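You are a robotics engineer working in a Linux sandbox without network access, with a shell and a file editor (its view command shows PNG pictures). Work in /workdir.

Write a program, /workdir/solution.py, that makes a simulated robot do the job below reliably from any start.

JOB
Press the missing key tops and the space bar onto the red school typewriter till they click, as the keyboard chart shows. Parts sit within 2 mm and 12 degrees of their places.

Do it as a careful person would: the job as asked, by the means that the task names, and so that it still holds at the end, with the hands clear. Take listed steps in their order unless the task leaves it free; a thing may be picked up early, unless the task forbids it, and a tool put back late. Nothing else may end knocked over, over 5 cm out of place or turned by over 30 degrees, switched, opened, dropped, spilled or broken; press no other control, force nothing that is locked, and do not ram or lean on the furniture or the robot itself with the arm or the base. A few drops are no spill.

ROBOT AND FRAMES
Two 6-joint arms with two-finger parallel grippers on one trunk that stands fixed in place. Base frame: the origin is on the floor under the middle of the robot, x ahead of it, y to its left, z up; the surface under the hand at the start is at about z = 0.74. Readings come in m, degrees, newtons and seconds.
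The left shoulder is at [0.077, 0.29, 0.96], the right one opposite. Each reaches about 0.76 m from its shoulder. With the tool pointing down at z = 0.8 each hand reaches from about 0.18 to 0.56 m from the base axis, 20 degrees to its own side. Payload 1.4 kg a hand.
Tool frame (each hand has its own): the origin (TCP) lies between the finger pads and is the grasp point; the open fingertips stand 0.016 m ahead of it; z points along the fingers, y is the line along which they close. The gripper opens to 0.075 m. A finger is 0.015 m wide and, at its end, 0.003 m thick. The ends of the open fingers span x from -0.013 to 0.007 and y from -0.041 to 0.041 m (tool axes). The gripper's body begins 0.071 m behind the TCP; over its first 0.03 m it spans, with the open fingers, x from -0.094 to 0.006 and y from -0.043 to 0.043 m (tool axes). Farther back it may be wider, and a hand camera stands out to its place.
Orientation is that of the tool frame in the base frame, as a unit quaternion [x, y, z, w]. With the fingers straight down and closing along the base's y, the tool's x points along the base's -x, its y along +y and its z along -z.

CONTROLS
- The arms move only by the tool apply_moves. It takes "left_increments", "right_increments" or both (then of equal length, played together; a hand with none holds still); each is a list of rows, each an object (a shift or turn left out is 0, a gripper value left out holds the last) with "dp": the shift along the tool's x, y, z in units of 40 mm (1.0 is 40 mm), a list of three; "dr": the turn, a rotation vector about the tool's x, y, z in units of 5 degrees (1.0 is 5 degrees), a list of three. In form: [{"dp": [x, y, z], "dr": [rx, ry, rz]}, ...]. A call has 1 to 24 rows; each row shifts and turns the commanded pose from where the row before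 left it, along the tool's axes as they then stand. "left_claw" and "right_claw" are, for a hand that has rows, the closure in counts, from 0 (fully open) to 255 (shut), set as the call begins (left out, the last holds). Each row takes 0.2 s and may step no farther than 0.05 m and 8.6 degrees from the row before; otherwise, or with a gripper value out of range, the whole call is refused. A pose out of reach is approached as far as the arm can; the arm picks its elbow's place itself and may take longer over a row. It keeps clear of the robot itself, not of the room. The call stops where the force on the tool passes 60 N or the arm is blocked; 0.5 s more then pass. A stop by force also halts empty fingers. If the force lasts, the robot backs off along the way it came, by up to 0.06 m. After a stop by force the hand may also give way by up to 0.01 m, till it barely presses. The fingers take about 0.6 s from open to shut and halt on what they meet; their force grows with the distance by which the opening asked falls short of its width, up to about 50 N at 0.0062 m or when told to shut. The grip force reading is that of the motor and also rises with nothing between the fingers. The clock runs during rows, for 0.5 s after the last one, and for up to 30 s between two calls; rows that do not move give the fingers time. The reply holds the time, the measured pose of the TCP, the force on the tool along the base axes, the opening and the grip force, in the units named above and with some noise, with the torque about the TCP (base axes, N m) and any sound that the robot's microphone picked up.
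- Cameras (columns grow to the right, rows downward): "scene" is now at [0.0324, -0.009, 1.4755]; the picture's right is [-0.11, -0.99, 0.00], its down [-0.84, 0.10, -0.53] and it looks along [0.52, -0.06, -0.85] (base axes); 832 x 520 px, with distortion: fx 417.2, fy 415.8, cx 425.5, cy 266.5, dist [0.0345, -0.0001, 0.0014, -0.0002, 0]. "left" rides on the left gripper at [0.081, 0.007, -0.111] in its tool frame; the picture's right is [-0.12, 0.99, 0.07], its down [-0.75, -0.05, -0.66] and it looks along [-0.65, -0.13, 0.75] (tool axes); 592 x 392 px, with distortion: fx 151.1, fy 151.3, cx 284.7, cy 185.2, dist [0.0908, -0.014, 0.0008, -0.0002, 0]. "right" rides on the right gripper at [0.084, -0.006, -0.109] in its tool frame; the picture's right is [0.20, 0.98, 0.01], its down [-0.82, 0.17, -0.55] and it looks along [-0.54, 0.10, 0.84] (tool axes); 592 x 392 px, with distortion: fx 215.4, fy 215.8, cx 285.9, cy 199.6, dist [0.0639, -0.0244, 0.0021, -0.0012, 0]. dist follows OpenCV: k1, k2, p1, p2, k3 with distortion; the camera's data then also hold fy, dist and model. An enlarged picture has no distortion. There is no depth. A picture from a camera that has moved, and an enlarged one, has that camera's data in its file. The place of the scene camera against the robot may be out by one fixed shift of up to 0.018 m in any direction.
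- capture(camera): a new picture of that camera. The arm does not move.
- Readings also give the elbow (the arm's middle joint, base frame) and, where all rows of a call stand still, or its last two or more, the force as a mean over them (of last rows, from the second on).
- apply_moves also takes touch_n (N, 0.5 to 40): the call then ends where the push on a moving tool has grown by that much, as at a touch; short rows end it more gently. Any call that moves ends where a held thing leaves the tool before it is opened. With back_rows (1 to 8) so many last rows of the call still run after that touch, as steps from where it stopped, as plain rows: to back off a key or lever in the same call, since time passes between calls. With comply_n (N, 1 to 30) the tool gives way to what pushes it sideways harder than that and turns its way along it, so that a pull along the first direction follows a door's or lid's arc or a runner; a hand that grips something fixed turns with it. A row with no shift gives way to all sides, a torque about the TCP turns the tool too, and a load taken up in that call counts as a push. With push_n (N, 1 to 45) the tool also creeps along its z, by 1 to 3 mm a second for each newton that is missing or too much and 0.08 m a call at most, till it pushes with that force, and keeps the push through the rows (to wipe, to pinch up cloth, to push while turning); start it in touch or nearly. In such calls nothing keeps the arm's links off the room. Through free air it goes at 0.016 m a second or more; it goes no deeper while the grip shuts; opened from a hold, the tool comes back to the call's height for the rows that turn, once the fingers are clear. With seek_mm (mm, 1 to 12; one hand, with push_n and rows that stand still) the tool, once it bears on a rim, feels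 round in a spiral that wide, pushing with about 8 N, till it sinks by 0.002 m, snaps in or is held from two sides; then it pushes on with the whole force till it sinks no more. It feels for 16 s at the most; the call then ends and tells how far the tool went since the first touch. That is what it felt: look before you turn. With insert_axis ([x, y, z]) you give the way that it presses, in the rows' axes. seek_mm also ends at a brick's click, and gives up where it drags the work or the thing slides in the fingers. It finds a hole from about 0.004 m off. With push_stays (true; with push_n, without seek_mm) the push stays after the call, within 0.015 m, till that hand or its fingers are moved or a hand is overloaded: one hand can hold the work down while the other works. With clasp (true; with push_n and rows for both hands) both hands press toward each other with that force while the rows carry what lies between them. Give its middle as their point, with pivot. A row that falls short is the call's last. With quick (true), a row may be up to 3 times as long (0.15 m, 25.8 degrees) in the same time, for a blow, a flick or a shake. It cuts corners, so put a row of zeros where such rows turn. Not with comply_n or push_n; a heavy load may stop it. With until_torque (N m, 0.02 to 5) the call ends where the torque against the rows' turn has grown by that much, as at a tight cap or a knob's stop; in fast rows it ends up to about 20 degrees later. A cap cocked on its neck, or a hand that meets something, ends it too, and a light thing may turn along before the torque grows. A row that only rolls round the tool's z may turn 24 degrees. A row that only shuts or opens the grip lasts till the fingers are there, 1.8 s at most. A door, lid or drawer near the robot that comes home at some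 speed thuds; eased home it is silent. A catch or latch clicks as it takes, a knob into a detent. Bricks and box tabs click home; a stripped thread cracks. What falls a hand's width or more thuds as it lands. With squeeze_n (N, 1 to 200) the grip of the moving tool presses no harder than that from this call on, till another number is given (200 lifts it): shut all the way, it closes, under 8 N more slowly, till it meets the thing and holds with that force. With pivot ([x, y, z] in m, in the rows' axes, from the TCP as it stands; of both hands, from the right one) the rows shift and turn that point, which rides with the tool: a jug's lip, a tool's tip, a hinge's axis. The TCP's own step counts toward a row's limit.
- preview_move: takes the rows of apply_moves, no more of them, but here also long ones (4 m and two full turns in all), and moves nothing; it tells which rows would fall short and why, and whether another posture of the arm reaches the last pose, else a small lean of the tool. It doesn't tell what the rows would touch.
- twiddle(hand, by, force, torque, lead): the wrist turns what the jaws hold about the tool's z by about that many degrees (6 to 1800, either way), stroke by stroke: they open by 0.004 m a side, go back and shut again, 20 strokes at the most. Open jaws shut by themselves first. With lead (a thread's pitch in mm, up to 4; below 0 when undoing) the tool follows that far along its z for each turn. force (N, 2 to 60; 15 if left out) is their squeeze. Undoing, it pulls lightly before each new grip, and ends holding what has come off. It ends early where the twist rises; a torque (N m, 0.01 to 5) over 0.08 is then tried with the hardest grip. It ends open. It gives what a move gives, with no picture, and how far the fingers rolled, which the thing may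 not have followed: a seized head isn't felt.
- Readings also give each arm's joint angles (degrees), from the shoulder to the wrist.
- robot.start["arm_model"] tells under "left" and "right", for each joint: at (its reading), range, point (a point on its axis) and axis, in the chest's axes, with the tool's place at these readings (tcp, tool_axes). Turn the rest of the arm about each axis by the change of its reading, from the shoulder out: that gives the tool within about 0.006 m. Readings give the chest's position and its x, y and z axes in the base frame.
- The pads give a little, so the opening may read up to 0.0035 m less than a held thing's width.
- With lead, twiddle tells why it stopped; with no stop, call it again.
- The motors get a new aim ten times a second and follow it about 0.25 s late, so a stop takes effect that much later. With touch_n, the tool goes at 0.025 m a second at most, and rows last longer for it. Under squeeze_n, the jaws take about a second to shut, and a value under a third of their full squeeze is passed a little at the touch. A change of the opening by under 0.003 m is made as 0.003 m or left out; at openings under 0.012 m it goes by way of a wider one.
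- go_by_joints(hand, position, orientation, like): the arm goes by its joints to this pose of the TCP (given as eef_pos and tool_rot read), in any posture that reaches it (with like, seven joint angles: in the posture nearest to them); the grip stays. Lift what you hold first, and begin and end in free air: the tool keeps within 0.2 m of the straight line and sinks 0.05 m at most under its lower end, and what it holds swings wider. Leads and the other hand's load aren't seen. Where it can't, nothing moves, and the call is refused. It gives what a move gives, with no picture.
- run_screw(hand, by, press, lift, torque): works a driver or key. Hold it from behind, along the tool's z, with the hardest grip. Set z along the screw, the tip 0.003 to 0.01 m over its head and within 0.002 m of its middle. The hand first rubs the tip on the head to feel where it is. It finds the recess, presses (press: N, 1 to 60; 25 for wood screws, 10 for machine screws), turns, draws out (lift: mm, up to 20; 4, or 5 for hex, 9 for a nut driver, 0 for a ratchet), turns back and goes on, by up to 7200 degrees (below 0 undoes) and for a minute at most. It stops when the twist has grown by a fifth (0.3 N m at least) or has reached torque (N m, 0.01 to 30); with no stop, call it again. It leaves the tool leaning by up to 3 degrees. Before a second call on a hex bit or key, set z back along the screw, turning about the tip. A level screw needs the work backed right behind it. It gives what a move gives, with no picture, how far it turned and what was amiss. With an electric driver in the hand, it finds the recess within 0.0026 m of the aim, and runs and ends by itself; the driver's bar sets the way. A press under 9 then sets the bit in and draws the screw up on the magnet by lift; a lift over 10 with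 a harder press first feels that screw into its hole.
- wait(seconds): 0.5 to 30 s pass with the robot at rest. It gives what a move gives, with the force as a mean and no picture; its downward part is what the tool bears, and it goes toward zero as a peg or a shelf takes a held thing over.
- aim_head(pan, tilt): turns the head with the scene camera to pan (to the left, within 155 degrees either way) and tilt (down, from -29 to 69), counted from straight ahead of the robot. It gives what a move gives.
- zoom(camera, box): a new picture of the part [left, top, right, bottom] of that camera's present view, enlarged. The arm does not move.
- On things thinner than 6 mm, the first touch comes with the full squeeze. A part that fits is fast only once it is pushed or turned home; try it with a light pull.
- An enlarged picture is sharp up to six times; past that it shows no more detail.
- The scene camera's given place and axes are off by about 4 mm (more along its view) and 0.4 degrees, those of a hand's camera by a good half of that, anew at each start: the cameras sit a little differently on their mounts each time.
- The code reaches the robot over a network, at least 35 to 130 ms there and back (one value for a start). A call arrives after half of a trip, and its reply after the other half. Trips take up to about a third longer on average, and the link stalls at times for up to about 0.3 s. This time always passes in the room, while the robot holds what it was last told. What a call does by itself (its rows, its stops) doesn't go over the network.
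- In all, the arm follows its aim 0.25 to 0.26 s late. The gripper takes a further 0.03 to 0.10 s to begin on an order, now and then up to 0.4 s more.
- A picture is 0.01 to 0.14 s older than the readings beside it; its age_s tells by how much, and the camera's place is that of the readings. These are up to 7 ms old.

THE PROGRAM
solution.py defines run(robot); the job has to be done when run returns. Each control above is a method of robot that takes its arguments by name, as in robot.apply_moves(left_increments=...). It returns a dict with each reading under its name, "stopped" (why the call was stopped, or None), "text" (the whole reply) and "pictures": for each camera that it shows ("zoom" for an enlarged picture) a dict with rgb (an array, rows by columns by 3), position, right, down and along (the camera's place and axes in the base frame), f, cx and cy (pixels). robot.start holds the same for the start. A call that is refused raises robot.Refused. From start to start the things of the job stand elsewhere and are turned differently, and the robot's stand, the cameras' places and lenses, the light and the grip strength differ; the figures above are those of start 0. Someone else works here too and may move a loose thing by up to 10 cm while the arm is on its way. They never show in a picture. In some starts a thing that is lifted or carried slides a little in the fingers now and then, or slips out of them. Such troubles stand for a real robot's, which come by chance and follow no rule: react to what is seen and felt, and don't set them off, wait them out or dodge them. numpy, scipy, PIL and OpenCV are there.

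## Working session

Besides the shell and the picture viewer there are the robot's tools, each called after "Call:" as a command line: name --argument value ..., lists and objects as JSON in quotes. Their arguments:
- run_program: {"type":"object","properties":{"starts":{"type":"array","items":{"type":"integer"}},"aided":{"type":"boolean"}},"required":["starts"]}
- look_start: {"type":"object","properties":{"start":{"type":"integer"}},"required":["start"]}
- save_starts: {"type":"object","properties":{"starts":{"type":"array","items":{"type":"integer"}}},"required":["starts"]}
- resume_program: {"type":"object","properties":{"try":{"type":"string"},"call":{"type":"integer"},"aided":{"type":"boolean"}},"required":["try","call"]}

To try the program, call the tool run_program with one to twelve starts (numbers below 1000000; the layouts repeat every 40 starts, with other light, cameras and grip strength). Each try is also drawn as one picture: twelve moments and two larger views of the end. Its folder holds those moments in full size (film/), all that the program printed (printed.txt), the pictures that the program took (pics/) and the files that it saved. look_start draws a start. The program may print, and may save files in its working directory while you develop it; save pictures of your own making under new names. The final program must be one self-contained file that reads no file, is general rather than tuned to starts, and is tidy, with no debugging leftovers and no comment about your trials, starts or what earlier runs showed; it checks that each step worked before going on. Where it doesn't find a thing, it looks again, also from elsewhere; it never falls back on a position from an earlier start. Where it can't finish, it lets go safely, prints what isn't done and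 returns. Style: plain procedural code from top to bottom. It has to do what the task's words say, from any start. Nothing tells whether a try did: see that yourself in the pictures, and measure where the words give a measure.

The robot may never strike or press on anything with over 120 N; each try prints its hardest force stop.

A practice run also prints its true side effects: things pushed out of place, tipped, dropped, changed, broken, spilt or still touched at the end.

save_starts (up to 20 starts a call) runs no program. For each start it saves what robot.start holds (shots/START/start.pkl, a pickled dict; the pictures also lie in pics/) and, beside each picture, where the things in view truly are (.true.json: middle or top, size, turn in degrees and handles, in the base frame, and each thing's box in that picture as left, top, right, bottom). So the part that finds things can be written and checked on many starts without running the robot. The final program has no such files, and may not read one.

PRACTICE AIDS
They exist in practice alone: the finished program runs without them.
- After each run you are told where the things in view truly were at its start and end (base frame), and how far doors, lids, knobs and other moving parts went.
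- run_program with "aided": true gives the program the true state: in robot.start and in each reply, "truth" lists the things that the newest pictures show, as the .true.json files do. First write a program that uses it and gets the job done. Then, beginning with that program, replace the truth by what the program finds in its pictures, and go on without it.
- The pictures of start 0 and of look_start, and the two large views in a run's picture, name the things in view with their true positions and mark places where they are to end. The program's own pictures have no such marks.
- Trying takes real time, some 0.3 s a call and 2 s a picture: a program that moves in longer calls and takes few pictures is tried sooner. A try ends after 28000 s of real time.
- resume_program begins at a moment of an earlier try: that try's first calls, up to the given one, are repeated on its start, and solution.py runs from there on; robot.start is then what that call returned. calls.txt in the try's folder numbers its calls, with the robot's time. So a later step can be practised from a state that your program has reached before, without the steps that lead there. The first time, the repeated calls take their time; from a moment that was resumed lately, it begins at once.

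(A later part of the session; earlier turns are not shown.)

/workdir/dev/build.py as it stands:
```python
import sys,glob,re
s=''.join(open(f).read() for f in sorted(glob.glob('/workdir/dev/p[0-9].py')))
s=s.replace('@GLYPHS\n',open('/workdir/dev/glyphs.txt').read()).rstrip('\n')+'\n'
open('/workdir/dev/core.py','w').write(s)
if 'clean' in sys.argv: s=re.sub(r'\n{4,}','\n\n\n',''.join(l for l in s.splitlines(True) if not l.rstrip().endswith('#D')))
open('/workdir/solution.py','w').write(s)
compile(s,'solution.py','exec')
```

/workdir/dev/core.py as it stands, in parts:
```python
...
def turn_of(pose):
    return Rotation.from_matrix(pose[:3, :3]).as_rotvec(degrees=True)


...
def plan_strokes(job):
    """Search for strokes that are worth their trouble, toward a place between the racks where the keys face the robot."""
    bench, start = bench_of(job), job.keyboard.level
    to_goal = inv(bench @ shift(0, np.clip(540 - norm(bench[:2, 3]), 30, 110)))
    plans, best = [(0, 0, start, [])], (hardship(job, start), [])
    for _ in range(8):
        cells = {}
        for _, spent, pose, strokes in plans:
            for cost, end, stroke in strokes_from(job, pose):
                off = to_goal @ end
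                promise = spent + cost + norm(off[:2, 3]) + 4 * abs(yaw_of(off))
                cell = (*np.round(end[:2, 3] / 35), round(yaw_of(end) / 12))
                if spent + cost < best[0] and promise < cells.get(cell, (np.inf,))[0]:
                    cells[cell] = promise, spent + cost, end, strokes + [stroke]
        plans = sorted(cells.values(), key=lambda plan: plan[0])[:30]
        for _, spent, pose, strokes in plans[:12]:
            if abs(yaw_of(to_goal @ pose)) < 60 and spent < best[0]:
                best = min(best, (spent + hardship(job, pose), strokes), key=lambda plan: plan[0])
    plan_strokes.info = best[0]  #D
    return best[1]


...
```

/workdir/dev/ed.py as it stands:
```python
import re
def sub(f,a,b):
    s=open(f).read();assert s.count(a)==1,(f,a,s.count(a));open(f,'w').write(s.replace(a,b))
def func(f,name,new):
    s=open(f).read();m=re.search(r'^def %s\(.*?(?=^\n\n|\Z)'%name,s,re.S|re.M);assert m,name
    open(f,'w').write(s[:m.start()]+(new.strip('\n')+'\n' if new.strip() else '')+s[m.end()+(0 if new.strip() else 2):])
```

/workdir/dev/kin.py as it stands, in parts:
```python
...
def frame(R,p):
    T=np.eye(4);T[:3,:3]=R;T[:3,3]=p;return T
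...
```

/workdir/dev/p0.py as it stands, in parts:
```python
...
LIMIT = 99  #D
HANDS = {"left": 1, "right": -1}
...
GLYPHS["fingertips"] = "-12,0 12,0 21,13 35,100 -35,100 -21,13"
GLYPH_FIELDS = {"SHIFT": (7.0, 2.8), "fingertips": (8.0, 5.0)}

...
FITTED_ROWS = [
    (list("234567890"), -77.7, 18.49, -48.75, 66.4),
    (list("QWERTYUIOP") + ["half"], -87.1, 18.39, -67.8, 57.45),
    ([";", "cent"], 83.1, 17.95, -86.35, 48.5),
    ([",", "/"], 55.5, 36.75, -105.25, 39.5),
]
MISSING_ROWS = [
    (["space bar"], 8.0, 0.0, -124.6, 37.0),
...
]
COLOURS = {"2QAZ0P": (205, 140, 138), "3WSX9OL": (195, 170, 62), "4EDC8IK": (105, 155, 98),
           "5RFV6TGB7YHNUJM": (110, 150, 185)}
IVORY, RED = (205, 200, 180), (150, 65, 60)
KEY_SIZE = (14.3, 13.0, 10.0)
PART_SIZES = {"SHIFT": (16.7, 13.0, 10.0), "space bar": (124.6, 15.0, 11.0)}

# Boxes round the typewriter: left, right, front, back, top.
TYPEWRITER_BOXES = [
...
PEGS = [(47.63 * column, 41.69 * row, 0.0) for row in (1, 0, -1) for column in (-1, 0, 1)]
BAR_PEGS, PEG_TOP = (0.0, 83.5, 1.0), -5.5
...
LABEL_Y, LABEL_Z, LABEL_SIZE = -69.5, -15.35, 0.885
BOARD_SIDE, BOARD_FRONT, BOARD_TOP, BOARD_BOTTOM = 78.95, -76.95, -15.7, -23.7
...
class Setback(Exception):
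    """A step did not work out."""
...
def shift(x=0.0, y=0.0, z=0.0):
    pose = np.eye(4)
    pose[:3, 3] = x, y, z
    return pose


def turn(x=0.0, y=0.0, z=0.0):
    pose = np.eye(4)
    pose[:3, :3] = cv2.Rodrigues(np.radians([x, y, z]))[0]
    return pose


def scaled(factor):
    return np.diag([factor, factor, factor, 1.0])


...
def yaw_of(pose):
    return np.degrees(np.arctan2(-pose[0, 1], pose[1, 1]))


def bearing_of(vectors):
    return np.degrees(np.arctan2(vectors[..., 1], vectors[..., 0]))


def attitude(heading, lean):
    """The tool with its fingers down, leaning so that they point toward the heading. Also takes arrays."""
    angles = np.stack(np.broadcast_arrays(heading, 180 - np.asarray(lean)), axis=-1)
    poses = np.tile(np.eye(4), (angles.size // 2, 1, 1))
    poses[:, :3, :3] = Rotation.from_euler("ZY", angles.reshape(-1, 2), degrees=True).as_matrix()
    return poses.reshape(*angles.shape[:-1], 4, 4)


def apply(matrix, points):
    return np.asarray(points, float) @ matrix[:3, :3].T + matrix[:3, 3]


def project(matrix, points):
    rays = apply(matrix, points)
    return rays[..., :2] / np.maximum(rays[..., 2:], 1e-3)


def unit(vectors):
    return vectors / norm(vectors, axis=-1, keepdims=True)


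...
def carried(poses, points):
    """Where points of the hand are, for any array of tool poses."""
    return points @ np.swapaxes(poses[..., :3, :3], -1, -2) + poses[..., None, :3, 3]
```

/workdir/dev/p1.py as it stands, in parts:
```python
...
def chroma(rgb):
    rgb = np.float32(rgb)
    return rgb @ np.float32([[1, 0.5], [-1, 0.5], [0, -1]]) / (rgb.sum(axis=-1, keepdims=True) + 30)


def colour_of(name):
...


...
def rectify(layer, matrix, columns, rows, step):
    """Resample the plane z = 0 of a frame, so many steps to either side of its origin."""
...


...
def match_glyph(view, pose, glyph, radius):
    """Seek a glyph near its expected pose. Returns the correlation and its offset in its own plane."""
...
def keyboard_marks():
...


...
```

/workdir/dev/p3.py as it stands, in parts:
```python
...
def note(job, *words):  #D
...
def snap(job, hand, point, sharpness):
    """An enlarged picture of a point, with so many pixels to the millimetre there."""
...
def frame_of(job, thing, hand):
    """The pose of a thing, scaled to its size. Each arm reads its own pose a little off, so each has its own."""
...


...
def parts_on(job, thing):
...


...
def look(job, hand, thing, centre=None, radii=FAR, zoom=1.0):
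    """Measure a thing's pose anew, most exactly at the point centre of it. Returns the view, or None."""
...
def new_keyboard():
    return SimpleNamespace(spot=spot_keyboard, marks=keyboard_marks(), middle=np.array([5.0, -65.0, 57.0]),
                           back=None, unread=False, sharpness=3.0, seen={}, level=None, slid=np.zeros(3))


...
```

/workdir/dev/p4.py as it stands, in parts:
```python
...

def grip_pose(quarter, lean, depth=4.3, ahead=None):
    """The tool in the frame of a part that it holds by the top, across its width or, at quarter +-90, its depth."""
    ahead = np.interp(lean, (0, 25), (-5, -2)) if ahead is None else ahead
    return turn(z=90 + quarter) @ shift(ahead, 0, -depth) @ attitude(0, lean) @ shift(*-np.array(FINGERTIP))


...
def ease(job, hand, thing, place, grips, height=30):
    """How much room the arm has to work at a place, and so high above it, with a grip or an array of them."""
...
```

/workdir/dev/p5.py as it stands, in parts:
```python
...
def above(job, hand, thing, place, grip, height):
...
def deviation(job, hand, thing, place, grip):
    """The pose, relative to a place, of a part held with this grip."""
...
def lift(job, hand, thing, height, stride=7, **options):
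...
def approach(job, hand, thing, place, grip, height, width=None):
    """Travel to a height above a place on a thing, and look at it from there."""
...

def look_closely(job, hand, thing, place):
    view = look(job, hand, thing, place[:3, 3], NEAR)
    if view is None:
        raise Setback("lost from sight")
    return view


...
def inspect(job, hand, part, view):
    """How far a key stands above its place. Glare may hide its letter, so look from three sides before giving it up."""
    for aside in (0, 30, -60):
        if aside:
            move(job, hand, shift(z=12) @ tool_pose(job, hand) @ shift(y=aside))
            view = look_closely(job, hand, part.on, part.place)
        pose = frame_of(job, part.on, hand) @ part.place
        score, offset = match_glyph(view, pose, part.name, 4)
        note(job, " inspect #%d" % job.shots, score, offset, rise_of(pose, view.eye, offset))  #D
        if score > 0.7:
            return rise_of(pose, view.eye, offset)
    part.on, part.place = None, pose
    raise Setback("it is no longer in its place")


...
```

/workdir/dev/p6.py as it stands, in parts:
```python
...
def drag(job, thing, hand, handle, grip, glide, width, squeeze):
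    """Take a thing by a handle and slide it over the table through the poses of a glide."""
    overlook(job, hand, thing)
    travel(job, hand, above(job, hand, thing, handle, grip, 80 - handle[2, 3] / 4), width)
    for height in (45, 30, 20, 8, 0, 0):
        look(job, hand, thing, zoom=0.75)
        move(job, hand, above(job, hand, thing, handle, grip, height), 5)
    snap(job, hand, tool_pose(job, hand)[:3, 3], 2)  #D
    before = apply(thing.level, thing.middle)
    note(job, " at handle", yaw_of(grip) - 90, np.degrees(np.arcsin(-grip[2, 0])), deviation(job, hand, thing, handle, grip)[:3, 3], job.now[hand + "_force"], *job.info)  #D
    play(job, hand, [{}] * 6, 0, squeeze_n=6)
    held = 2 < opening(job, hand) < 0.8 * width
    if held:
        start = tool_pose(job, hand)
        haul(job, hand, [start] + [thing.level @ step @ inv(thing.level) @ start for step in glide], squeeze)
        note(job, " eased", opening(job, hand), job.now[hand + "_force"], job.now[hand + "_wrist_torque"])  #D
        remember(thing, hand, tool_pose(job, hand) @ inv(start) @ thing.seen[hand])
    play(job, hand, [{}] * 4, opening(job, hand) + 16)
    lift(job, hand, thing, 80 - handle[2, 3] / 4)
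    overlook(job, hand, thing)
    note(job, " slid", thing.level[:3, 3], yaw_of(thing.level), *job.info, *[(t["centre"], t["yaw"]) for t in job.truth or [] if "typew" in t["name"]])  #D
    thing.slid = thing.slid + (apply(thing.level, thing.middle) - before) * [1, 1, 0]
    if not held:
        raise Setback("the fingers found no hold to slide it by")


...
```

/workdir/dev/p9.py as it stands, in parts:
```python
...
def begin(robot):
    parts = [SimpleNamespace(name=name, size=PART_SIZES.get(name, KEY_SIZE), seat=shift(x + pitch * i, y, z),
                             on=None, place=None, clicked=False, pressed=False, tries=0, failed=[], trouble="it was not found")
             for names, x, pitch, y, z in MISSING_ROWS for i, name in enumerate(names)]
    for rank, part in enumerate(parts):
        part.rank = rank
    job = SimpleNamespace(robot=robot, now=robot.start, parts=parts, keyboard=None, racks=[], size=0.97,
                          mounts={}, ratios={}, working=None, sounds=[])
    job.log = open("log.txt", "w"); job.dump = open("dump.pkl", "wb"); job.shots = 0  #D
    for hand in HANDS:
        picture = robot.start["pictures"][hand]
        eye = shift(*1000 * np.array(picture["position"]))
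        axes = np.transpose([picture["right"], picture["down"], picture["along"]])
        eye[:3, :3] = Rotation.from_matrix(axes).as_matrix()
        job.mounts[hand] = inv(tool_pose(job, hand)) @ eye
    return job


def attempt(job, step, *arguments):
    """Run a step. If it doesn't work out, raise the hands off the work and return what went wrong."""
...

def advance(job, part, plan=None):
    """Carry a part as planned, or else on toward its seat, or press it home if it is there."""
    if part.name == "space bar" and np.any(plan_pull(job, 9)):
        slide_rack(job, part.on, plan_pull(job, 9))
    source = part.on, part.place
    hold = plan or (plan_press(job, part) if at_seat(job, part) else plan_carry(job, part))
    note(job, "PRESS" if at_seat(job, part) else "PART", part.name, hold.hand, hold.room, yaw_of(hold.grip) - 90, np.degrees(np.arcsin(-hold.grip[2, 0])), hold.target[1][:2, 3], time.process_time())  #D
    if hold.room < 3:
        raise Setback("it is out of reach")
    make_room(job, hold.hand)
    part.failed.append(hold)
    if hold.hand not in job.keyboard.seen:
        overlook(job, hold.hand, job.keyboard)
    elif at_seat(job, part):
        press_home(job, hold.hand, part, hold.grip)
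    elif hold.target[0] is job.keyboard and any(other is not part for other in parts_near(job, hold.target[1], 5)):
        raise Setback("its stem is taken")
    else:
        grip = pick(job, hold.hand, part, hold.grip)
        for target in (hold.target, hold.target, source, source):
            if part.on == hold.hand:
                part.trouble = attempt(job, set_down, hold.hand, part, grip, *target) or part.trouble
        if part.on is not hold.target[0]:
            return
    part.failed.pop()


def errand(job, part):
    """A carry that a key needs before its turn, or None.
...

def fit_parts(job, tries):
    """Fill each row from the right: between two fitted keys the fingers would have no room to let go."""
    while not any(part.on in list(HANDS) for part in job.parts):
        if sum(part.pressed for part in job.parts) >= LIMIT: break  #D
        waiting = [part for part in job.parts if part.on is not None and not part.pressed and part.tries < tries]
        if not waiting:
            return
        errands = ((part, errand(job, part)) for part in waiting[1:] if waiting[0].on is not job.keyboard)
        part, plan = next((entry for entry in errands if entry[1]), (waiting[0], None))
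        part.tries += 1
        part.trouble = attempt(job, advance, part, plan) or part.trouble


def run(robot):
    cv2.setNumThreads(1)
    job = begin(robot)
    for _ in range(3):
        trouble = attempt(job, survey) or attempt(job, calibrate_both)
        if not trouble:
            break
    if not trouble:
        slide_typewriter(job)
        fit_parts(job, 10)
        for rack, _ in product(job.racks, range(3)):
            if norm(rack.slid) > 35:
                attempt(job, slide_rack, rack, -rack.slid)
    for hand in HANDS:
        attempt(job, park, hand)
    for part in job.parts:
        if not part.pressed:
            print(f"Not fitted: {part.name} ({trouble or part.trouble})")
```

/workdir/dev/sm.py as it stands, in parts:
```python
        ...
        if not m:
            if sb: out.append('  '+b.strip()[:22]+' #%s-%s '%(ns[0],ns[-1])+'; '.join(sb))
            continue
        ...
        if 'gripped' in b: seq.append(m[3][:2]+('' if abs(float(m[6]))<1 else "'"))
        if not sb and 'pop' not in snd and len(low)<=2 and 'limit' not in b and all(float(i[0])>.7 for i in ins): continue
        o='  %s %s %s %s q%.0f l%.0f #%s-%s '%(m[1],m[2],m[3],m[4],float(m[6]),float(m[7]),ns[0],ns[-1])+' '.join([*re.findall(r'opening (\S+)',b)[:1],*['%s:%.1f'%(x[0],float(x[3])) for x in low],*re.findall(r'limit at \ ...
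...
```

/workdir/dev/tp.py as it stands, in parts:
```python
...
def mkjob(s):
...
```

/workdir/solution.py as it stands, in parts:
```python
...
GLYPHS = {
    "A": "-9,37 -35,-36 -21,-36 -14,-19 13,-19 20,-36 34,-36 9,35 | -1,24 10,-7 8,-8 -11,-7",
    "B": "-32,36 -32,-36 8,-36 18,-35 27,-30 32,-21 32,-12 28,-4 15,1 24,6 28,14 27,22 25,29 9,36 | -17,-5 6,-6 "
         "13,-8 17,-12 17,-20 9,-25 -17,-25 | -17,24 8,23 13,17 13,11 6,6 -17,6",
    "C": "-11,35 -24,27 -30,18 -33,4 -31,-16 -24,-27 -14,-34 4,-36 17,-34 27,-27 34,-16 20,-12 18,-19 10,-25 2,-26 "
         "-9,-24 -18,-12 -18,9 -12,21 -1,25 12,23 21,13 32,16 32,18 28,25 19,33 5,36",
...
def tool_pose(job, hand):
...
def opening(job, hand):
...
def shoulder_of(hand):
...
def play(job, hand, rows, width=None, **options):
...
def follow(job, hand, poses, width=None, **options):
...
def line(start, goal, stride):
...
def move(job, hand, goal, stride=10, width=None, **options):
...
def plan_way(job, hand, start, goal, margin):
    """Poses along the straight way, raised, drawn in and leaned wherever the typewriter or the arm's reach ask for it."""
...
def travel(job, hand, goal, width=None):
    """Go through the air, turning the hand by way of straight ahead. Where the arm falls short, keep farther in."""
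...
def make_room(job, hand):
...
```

View /workdir/tmp/a.png

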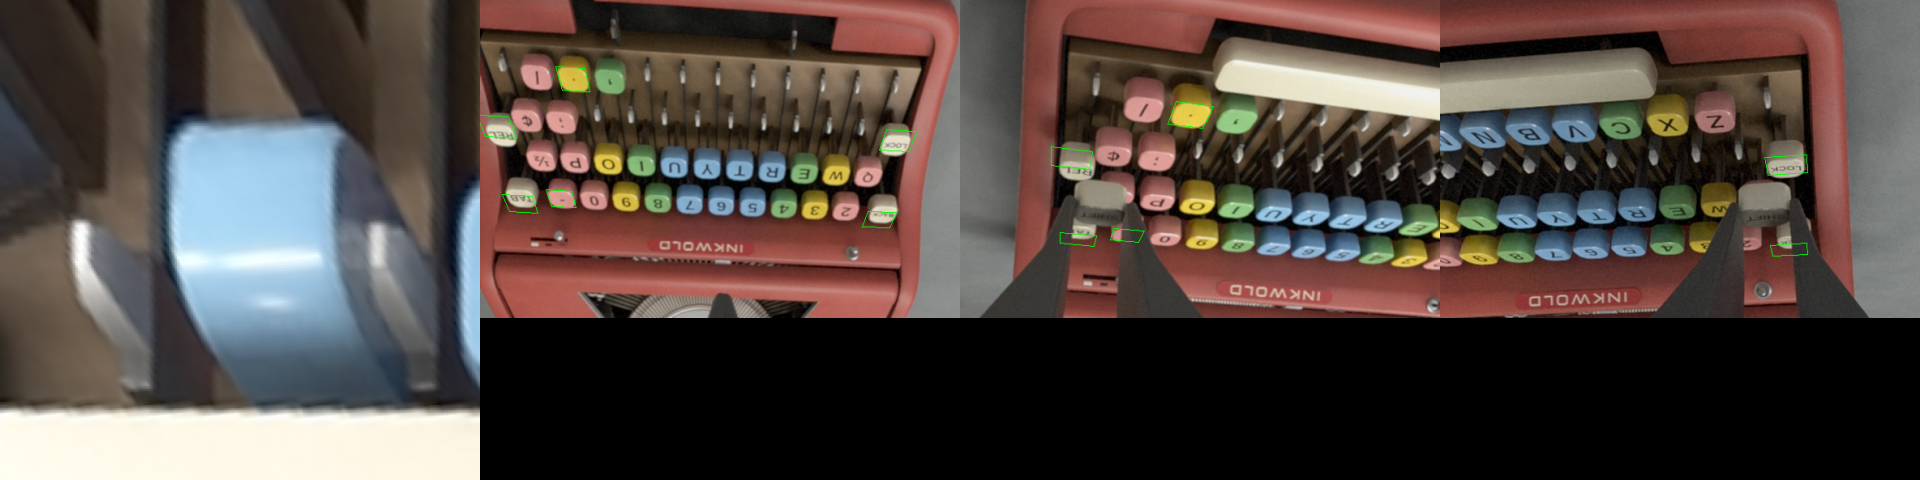

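```bash
cd /workdir/dev; cat > p7.py <<'E'
# ---------------------------------------------------------------- getting back a key that fell

def fixtures(job, thing):
    """What stands on a thing, as boxes in its frame: (colour, middle, half size)."""
    tops = [(part.name, part.place[:3, 3], part.size) for part in parts_on(job, thing)]
    if thing is job.keyboard:
        tops += [(name, place[:3, 3], KEY_SIZE if colour_of(name) != IVORY else PART_SIZES["SHIFT"])
                 for name, place in places_in(FITTED_ROWS + PLAIN_ROWS)]
        stems = [part.seat[:3, 3] for part in job.parts[1:]]
    else:
        tops.append(("label", (0, LABEL_Y, LABEL_Z), (70, 14, 1)))
        stems = PEGS
    boxes = [(colour_of(name), top, size) for name, top, size in tops]
    boxes += [(None, np.add(stem, (0, 0, PEG_TOP)), (3, 6, 12)) for stem in stems]
    return [(colour, np.subtract(top, (0, 0, size[2] / 2)), np.divide(size, 2)) for colour, top, size in boxes]


def stray_colour(job, hand, part, view, depth):
    """A picture of where there is a key-sized patch of a key's colour that no other key accounts for."""
    likeness = np.exp(-(norm(chroma(cv2.GaussianBlur(view.rgb, (0, 0), 1)) - part.tint, axis=2)
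                        / (0.02 + 0.3 * norm(part.tint))) ** 2)
    for thing in [job.keyboard] + job.racks:
        matrix = view.matrix @ frame_of(job, thing, hand)
        for colour, middle, half in fixtures(job, thing):
            if colour == colour_of(part.name) and apply(matrix, middle + CUBE * half)[:, 2].min() > 30:
                cv2.fillConvexPoly(likeness, cv2.convexHull(np.int32(project(matrix, middle + CUBE * (half + 1)))), 0)
    near, around = (cv2.GaussianBlur(likeness, (0, 0), spread * view.focal / depth) for spread in (3.5, 10))
    return np.maximum(near - around, 0)


def seek(job, hand, part, aim, distance, extent):
    """Look for a key from three sides, round the point aim. Returns the nearest thing, and the key's middle in its frame."""
    things = sorted([job.keyboard] + job.racks, key=lambda thing: norm(apply(thing.level, thing.middle) - aim))
    thing, seen = things[0], []
    aim = apply(inv(frame_of(job, thing, hand)), aim)
    bearing = bearing_of(apply(thing.level, aim) - shoulder_of(hand)) - yaw_of(thing.level)
    for swing in (-35, 0, 35):
        stances = attitude(bearing + swing, np.arange(0, 60, 5)) @ shift(0, 0, -distance)
        stance = stances[np.minimum(ease(job, hand, thing, shift(*aim), stances, 0), 20).argmax()]
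        travel(job, hand, above(job, hand, thing, shift(*aim), stance, 0), width=0)
        for other in things[:2]:
            look(job, hand, other, zoom=0.75)
        pose = frame_of(job, thing, hand)
        view = snap(job, hand, apply(pose, aim), 190 / (extent + 30))
        seen.append((view.matrix @ pose, stray_colour(job, hand, part, view, apply(view.matrix @ pose, aim)[2])))
    floor = 0 if thing is job.keyboard else BOARD_BOTTOM
    for span, step in ((extent, 3), (4, 0.5)):
        offsets = np.arange(-span, span + step, step)
        heights = [z for z in aim[2] + offsets if floor + 2 < z < floor + 120]
        points = np.stack(np.meshgrid(aim[0] + offsets, aim[1] + offsets, heights), axis=-1).reshape(len(offsets), -1, 3)
        scores = np.cbrt(np.prod([cv2.remap(layer, np.float32(project(matrix, points)), None, cv2.INTER_LINEAR) + 0.01
                                  for matrix, layer in seen], axis=0))
        aim = points.reshape(-1, 3)[scores.argmax()]
    note(job, " seek #%d" % job.shots, scores.max().item(), aim, apply(thing.level @ scaled(job.size), aim), *[(t["centre"], t["yaw"], t["tilt"]) for t in job.truth or [] if " %s key" % part.name.lower() in " " + t["name"]])  #D
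    if scores.max() < 0.15:
        raise Setback("it fell and was not found")
    return thing, aim


def freest_pinch(job, hand, thing, middle):
    """The way to pinch a key, however it lies, that keeps the fingers farthest from what stands round it."""
    quarters, leans = np.mgrid[0:360:15, 5:46:10].reshape(2, -1)
    grips = np.array([grip_pose(quarter, lean, 3.5, -5) for quarter, lean in zip(quarters, leans)])
    fingers = carried(grips, np.array(list(product((-8, -1, 6), (-11, 11), (15, 8, 0))), float)) + middle
    gaps = np.min([(abs(fingers - centre) - half).max(axis=2).min(axis=1) for _, centre, half in fixtures(job, thing)], axis=0)
    room = ease(job, hand, thing, shift(*middle), grips)
    return grips[np.argmax(room + 9 * np.minimum(room, 8) + 12 * np.minimum(gaps, 4) - leans / 3)]


def pinch(job, hand, part, thing, middle, grip):
    travel(job, hand, above(job, hand, thing, shift(*middle), grip, 30), 20)
    descend(job, hand, thing, shift(*middle), grip, (20, 12, 4, 0))
    play(job, hand, [{}] * 6, 0, squeeze_n=6)
    snap(job, hand, tool_pose(job, hand)[:3, 3], 4); note(job, " pinched #%d" % job.shots, opening(job, hand), deviation(job, hand, thing, shift(*middle), grip)[:3, 3], job.now[hand + "_force"])  #D
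    if not 8 < opening(job, hand) < 19:
        play(job, hand, [{}] * 4, 20)
        raise Setback("it fell and could not be picked up")
    part.on = hand
    lift(job, hand, thing, 30, 5, width=0, squeeze_n=12)


def lay_down(job, hand, part, rack, middle, grip):
    approach(job, hand, rack, shift(*middle), grip, 35)
    descend(job, hand, rack, shift(*middle), grip, (15, 4, 0))
    part.on, part.place = None, frame_of(job, rack, hand) @ shift(*middle)
    play(job, hand, [{}] * 4, opening(job, hand) + 7)
    lift(job, hand, rack, 30, 4)


def find_lie(job, hand, part, rack, middle):
    """The pose of a key that lies on a rack's board, from its letter and its socket as they show from three sides."""
    bearing = bearing_of(apply(rack.level, middle) - shoulder_of(hand)) - yaw_of(rack.level)
    sights = []
    for swing in (-55, 0, 55):
        stances = attitude(bearing + swing * np.array([1, 1, 0.6, 0.3]), (22, 35, 35, 40)) @ shift(0, 0, -50)
        stance = stances[np.minimum(ease(job, hand, rack, shift(*middle), stances, 0), 15).argmax()]
        travel(job, hand, above(job, hand, rack, shift(*middle), stance, 0), width=0)
        look(job, hand, rack, middle)
        sights.append((snap(job, hand, apply(frame_of(job, rack, hand), middle), 6), frame_of(job, rack, hand)))
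    faces = [(part.name, shift(z=5)), ("socket", turn(y=180) @ shift(z=5))]
    rests = [turn(x=angle) for angle in (0, 90, 180, -90)] + [turn(y=angle) for angle in (90, -90)]
    lies = [shift(*middle[:2], BOARD_TOP + abs(rest[2, :3]) @ part.size / 2) @ turn(z=yaw) @ rest
            for rest in rests for yaw in range(0, 360, 10)]
    for radius in (9, 3, 3):
        results = []
        for lie in lies:
            merit, drift = 1e-6, np.zeros(3)
            for (view, pose), (glyph, face) in product(sights, faces):
                ray = unit(apply(inv(pose @ lie @ face), view.eye))
                if ray[2] > 0.3:
                    score, offset = match_glyph(view, pose @ lie @ face, glyph, radius)
                    offset, ray = np.array([offset, ray]) @ (lie @ face)[:3, :3].T
                    weight = max(score - 0.6, 0) ** 3
                    merit, drift = merit + weight, drift + weight * (offset - ray * offset[2] / ray[2])
            results.append((merit, shift(*drift / merit) @ lie))
        merit, best = max(results, key=lambda result: result[0])
        lies = [best @ turn(*yaw * best[2, :3]) for yaw in range(-12, 13, 2)]
    note(job, " lie #%d" % job.shots, np.cbrt(merit) + 0.6, best[:3, 3] - middle, best[:3, 2], yaw_of(rack.level @ best), *[(t["yaw"], t["tilt"]) for t in job.truth or [] if " %s key" % part.name.lower() in " " + t["name"]])  #D
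    if merit < 0.15 ** 3:
        raise Setback("it fell, and how it lies could not be made out")
    return best


def plan_tipping(job, hand, rack, lie, cell):
    """How to take a lying key, and how to put it down in a cell, so that it lands upright or is next easiest to right."""
    edge = lie[:3, abs(lie[2, :3]).argmin()]
    takes, puts = (attitude(*np.meshgrid(headings, (-26, -18, 0, 20, 44))).reshape(-1, 4, 4) @ shift(-2.5, 0, -14)
                   for headings in (bearing_of(edge) + np.arange(0, 360, 90), np.arange(0, 360, 15)))
    room = np.minimum.outer(ease(job, hand, rack, shift(*lie[:3, 3]), takes), ease(job, hand, rack, shift(*cell), puts))
    tops = (puts @ inv(takes)[:, None] @ lie)[..., :3, 2]
    tilt = np.degrees(np.arccos(tops[..., 2].clip(-1, 1)))
    away = unit(cell - apply(inv(rack.level), shoulder_of(hand)))
    cost = np.where(tilt < 35, tilt, 80 + abs(tilt - 90) + 40 * tops @ away) - room / 2 - 20 * np.minimum(room, 10)
    take, put = np.unravel_index(cost.argmin(), cost.shape)
    return takes[take], puts[put]


def recover(job, part):
    """Bring a key that fell, or sits askew in the fingers, to a rack's board, and tip it there till it is upright."""
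    note(job, "FETCH", part.name, part.place[:3, 3])  #D
    hand = part.on or max(HANDS, key=lambda hand: 120 * (hand == part.hand) - norm(part.place[:3, 3] - shoulder_of(hand)))
    make_room(job, hand)
    if part.on is None:
        part.searches += 1
        astray = apply(turn(z=100 * part.searches), (110 * (part.searches % 5 != 1), 0, 0))
        thing, middle = seek(job, hand, part, np.append(part.place[:2, 3], 760) + astray, 170, 130)
        thing, middle = seek(job, hand, part, apply(frame_of(job, thing, hand), middle), 75, 24)
        part.place, part.searches = frame_of(job, thing, hand) @ shift(*middle), 0
        pinch(job, hand, part, thing, middle, freest_pinch(job, hand, thing, middle))
    cells = [(rack, np.array([x, y, BOARD_TOP + 7.5])) for rack in job.racks for x in (-23.8, 23.8) for y in (-20.8, 20.8)]
    rack, cell = max(cells, key=lambda cell: -norm(apply(cell[0].level, cell[1]) - shoulder_of(hand)).clip(min=330)
                     - 25 * sum(norm(other.place[:2, 3] - cell[1][:2]) < 40 for other in parts_on(job, cell[0])))
    lay_down(job, hand, part, rack, cell, freest_pinch(job, hand, rack, cell))
    for _ in range(6):
        lie = find_lie(job, hand, part, rack, cell)
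        if lie[2, 2] > 0.9:
            part.on, part.place = rack, lie @ shift(z=5)
            return
        take, put = plan_tipping(job, hand, rack, lie, cell)
        pinch(job, hand, part, rack, lie[:3, 3], take)
        lay_down(job, hand, part, rack, cell, put)
    raise Setback("it fell and could not be set upright")


E
cat > e28.py <<'E'
from ed import *
sub('p0.py','''GLYPH_FIELDS =''','''GLYPHS["socket"] = "-11,-30 11,-30 11,30 -11,30"
GLYPH_FIELDS =''')
sub('p0.py','''MISSING_ROWS = [''','''PLAIN_ROWS = [
    (["-"], 88.7, 0.0, -48.75, 66.4),
    (["BACK", "TAB"], -98.5, 210.0, -48.75, 66.4),
    (["REL"], 117.0, 0.0, -77.0, 48.5),
    (["LOCK"], -99.5, 0.0, -86.35, 48.5),
    (["."], 73.9, 0.0, -105.25, 39.5),
]
MISSING_ROWS = [''')
sub('p0.py','''COLOURS = {"2QAZ0P": (205, 140, 138), "3WSX9OL": (195, 170, 62), "4EDC8IK": (105, 155, 98),''','''COLOURS = {"2QAZ0P;/- half cent": (205, 140, 138), "3WSX9OL.": (195, 170, 62), "4EDC8IK,": (105, 155, 98),''')
sub('p0.py','''PART_SIZES = {"SHIFT": (16.7, 13.0, 10.0), "space bar": (124.6, 15.0, 11.0)}
''','''PART_SIZES = {"SHIFT": (16.7, 13.0, 10.0), "space bar": (124.6, 15.0, 11.0)}
CUBE = np.array(list(product((-1, 1), repeat=3)))
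''')
func('p1.py','keyboard_marks','''
def places_in(rows):
    return [(name, shift(x + pitch * i, y, z)) for names, x, pitch, y, z in rows for i, name in enumerate(names)]
''')
sub('p3.py','marks=keyboard_marks()','marks=places_in(FITTED_ROWS)')
sub('p9.py','''    parts = [SimpleNamespace(name=name, size=PART_SIZES.get(name, KEY_SIZE), seat=shift(x + pitch * i, y, z),
                             on=None, place=None, clicked=False, pressed=False, tries=0, failed=[], trouble="it was not found")
             for names, x, pitch, y, z in MISSING_ROWS for i, name in enumerate(names)]
    for rank, part in enumerate(parts):
        part.rank = rank
''','''    """A part is on a thing, at a place in its frame; or in a hand; or on nothing, near a place in the base frame."""
    parts = [SimpleNamespace(name=name, rank=rank, size=PART_SIZES.get(name, KEY_SIZE), tint=chroma(colour_of(name)),
                             seat=seat, on=None, place=None, hand=None, clicked=False, pressed=False,
                             tries=0, searches=0, failed=[], trouble="it was not found")
             for rank, (name, seat) in enumerate(places_in(MISSING_ROWS))]
''')
sub('p9.py','''    if part.name == "space bar" and np.any''','''    if part.on in [None, *HANDS]:
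        recover(job, part)
        return
    if part.name == "space bar" and np.any''')
sub('p9.py','''    part.failed.append(hold)
''','''    part.hand = hold.hand
    part.failed.append(hold)
''')
sub('p9.py','''        for target in (hold.target, hold.target, source, source):
''','''        if DROPS.get(part.rank) and hold.target[0] is job.keyboard: drop(job, hold, part, grip, DROPS.pop(part.rank))  #D
        for target in [hold.target] * 2 + [source] * 3 * (part.name not in GLYPHS):
''')
sub('p9.py','''def advance(''','''DROPS = {1: 0.5, 3: 0.95, 5: 0.4, 7: 0.15, 8: 0.6, 11: 1.0, 14: 0.8, 16: 0.3}  #D
def drop(job, hold, part, grip, share):  #D
    way = plan_way(job, hold.hand, tool_pose(job, hold.hand), above(job, hold.hand, *hold.target, grip, 30), 12)  #D
    way = [pose for a, b in zip(way, way[1:]) if not np.allclose(a, b) for pose in line(a, b, 45)]  #D
    follow(job, hold.hand, way[:max(1, int(share * len(way)))])  #D
    part.on, part.place = None, tool_pose(job, hold.hand)  #D
    play(job, hold.hand, [{}] * 4, 30)  #D
    raise Setback("practice drop")  #D
def advance(''')
func('p9.py','fit_parts','''
def fit_parts(job, tries):
    """Fill each row from the right: between two fitted keys the fingers would have no room to let go."""
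    while job.parts[0].on not in list(HANDS):
        if sum(part.pressed for part in job.parts) >= LIMIT: break  #D
        waiting = [part for part in job.parts if part.place is not None and not part.pressed and part.tries < tries]
        strays = [part for part in waiting if part.on in [None, *HANDS]]
        waiting = [part for part in waiting if part.on not in [None, *HANDS]]
        strays = sorted((part for part in strays if part.name in GLYPHS), key=lambda part: part.on is None)
        if strays:
            part, plan = strays[0], None
        elif waiting and not any(part.on in list(HANDS) for part in job.parts):
            errands = ((part, errand(job, part)) for part in waiting[1:] if waiting[0].on is not job.keyboard)
            part, plan = next((entry for entry in errands if entry[1]), (waiting[0], None))
        else:
            return
        part.tries += 1
        part.trouble = attempt(job, advance, part, plan) or part.trouble
''')
sub('p9.py','fit_parts(job, 10)','fit_parts(job, 14)')
sub('p5.py','''        if score > 0.7:
            return rise_of''','''        if score > 0.7:
            face = rectify(view.rgb, view.matrix @ pose @ shift(*offset) @ shift(z=-3), 10, 12, 0.5)
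            part.tint = np.median(chroma(face), axis=(0, 1))
            return rise_of''')
sub('p5.py','''def look_closely(''','''def descend(job, hand, thing, place, grip, heights):
    """Come down on a place by stages, correcting the way wherever the thing's marks are in view."""
    for height in heights:
        look(job, hand, thing, zoom=0.75)
        move(job, hand, above(job, hand, thing, place, grip, height), 5)


def look_closely(''')
sub('p6.py','''    for height in (45, 30, 20, 8, 0, 0):
        look(job, hand, thing, zoom=0.75)
        move(job, hand, above(job, hand, thing, handle, grip, height), 5)
''','''    descend(job, hand, thing, handle, grip, (45, 30, 20, 8, 0, 0))
''')
sub('p4.py','depth=4.3','depth=5.3')
sub('sm.py',"if sb: out.append(","if sb or 'FETCH' in b: out.append(")
sub('sm.py',"+'; '.join(sb))","+' '.join(re.findall(r'(?:seek|lie) #\\d+ (\\S+)',b))+' '+'; '.join(sb))")
sub('sm.py',"        if not sb and 'pop'","        if sb==['practice drop'] or not sb and 'pop'")
E
python3 e28.py; python3 build.py; python3 -m pyflakes ../solution.py 2>&1 | head
```

```text
python3.13: No module named pyflakes
```

```bash
cd /workdir/dev; python3 - <<'E'
from ed import *
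sub('p9.py',"if DROPS.get(part.rank) and","if not job.keyboard.slid.any() and abs(job.keyboard.level[1, 3]) < 300 and DROPS.get(part.rank) and")
E
python3 build.py; python3 - <<'E'
from tp import *
import time
for s in (0,8):
  job=mkjob(s)
  for hand,rack in zip(('right','left'),job.racks):
    cell=np.array([23.8,-20.8,BOARD_TOP+7.5]);out=[]
    for rest in (turn(x=90),turn(y=90),turn(x=180)):
      for yaw in range(0,360,45):
        lie=shift(*cell)@turn(z=yaw)@rest
        for k in range(6):
            if lie[2,2]>.9: break
            a,b=plan_tipping(job,hand,rack,lie,cell);R=(b@inv(a)@lie)[:3,:3];i=abs(R[2]).argmax();v=R[:,i]*np.sign(R[2,i])
            lie=shift(*cell);lie[:3,:3]=Rotation.align_vectors([[0,0,1]],[v])[0].as_matrix()@R
        out.append(k)
    print(s,hand,round(norm((rack.level[:3,3]-shoulder_of(hand))[:2])),out)
print(turn_of(freest_pinch(job,'left',job.keyboard,np.array([9,-104,36.]))))
E
```

```text
0 right 364 [1, 1, 1, 1, 1, 1, 1, 1, 1, 1, 1, 1, 1, 1, 1, 1, 2, 2, 2, 2, 2, 2, 2, 2]
0 left 353 [5, 1, 1, 1, 1, 1, 1, 1, 1, 1, 1, 1, 1, 1, 5, 1, 2, 2, 2, 2, 2, 2, 2, 2]
8 right 433 [1, 1, 1, 1, 2, 1, 1, 1, 1, 1, 2, 1, 1, 1, 1, 1, 2, 2, 2, 2, 2, 2, 2, 2]
8 left 505 [1, 1, 1, 2, 2, 2, 1, 1, 1, 2, 2, 2, 1, 1, 1, 1, 2, 2, 2, 2, 2, 2, 2, 2]
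[-52.38 126.46  21.7 ]
```

```bash
cd /workdir/dev; python3 - <<'E'
from ed import *
sub('p7.py',"80 + abs(tilt - 90) + 40 * tops @ away)","120 + abs(tilt - 90) + 40 * tops @ (away + 0.7 * lie[:3, 2]))")
sub('p7.py',"(-26, -18, 0, 20, 44)","(-26, -18, 0, 20, 36, 44)")
E
python3 build.py; cat > t20.py <<'E'
from tp import *
for s in (0,1,4,5,8,24,33):
  job=mkjob(s)
  for hand,rack in zip(('right','left'),job.racks):
    cell=np.array([23.8,-20.8,BOARD_TOP+7.5]);out=[];rm=99
    for rest in (turn(x=90),turn(x=180)):
      for yaw in range(0,360,45):
        lie=shift(*cell)@turn(z=yaw)@rest
        for k in range(6):
            if lie[2,2]>.9: break
            a,b=plan_tipping(job,hand,rack,lie,cell);R=(b@inv(a)@lie)[:3,:3];i=abs(R[2]).argmax();v=R[:,i]*np.sign(R[2,i])
            rm=min(rm,*ease(job,hand,rack,shift(*cell),np.array([a,b])))
            lie=shift(*cell);lie[:3,:3]=Rotation.align_vectors([[0,0,1]],[v])[0].as_matrix()@R
        out.append(k)
    print(s,hand,round(norm((rack.level[:3,3]-shoulder_of(hand))[:2])),''.join(map(str,out)),round(rm))
E
python3 t20.py
```

```text
0 right 364 1111111122222222 13
0 left 353 1111111122222222 25
1 right 311 1111111122222222 16
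1 left 332 1111111122222222 19
4 right 301 1111111255555555 13
4 left 396 1111111122222222 19
5 right 368 1111111122222222 23
5 left 362 1111111122222222 19
8 right 433 1111211122222222 14
8 left 505 1112221122222222 13
24 right 500 1112221122222222 22
24 left 462 1112211122222222 19
33 right 287 2111111244444444 14
33 left 271 2111111244444444 14
```

```bash
cd /workdir/dev; sed -i 's/    for _ in range(6):\n        lie/X/' p7.py; python3 - <<'E'
from ed import *
sub('p7.py',"for _ in range(6):","for _ in range(8):")
E
python3 build.py
```

```text
(no output)
```

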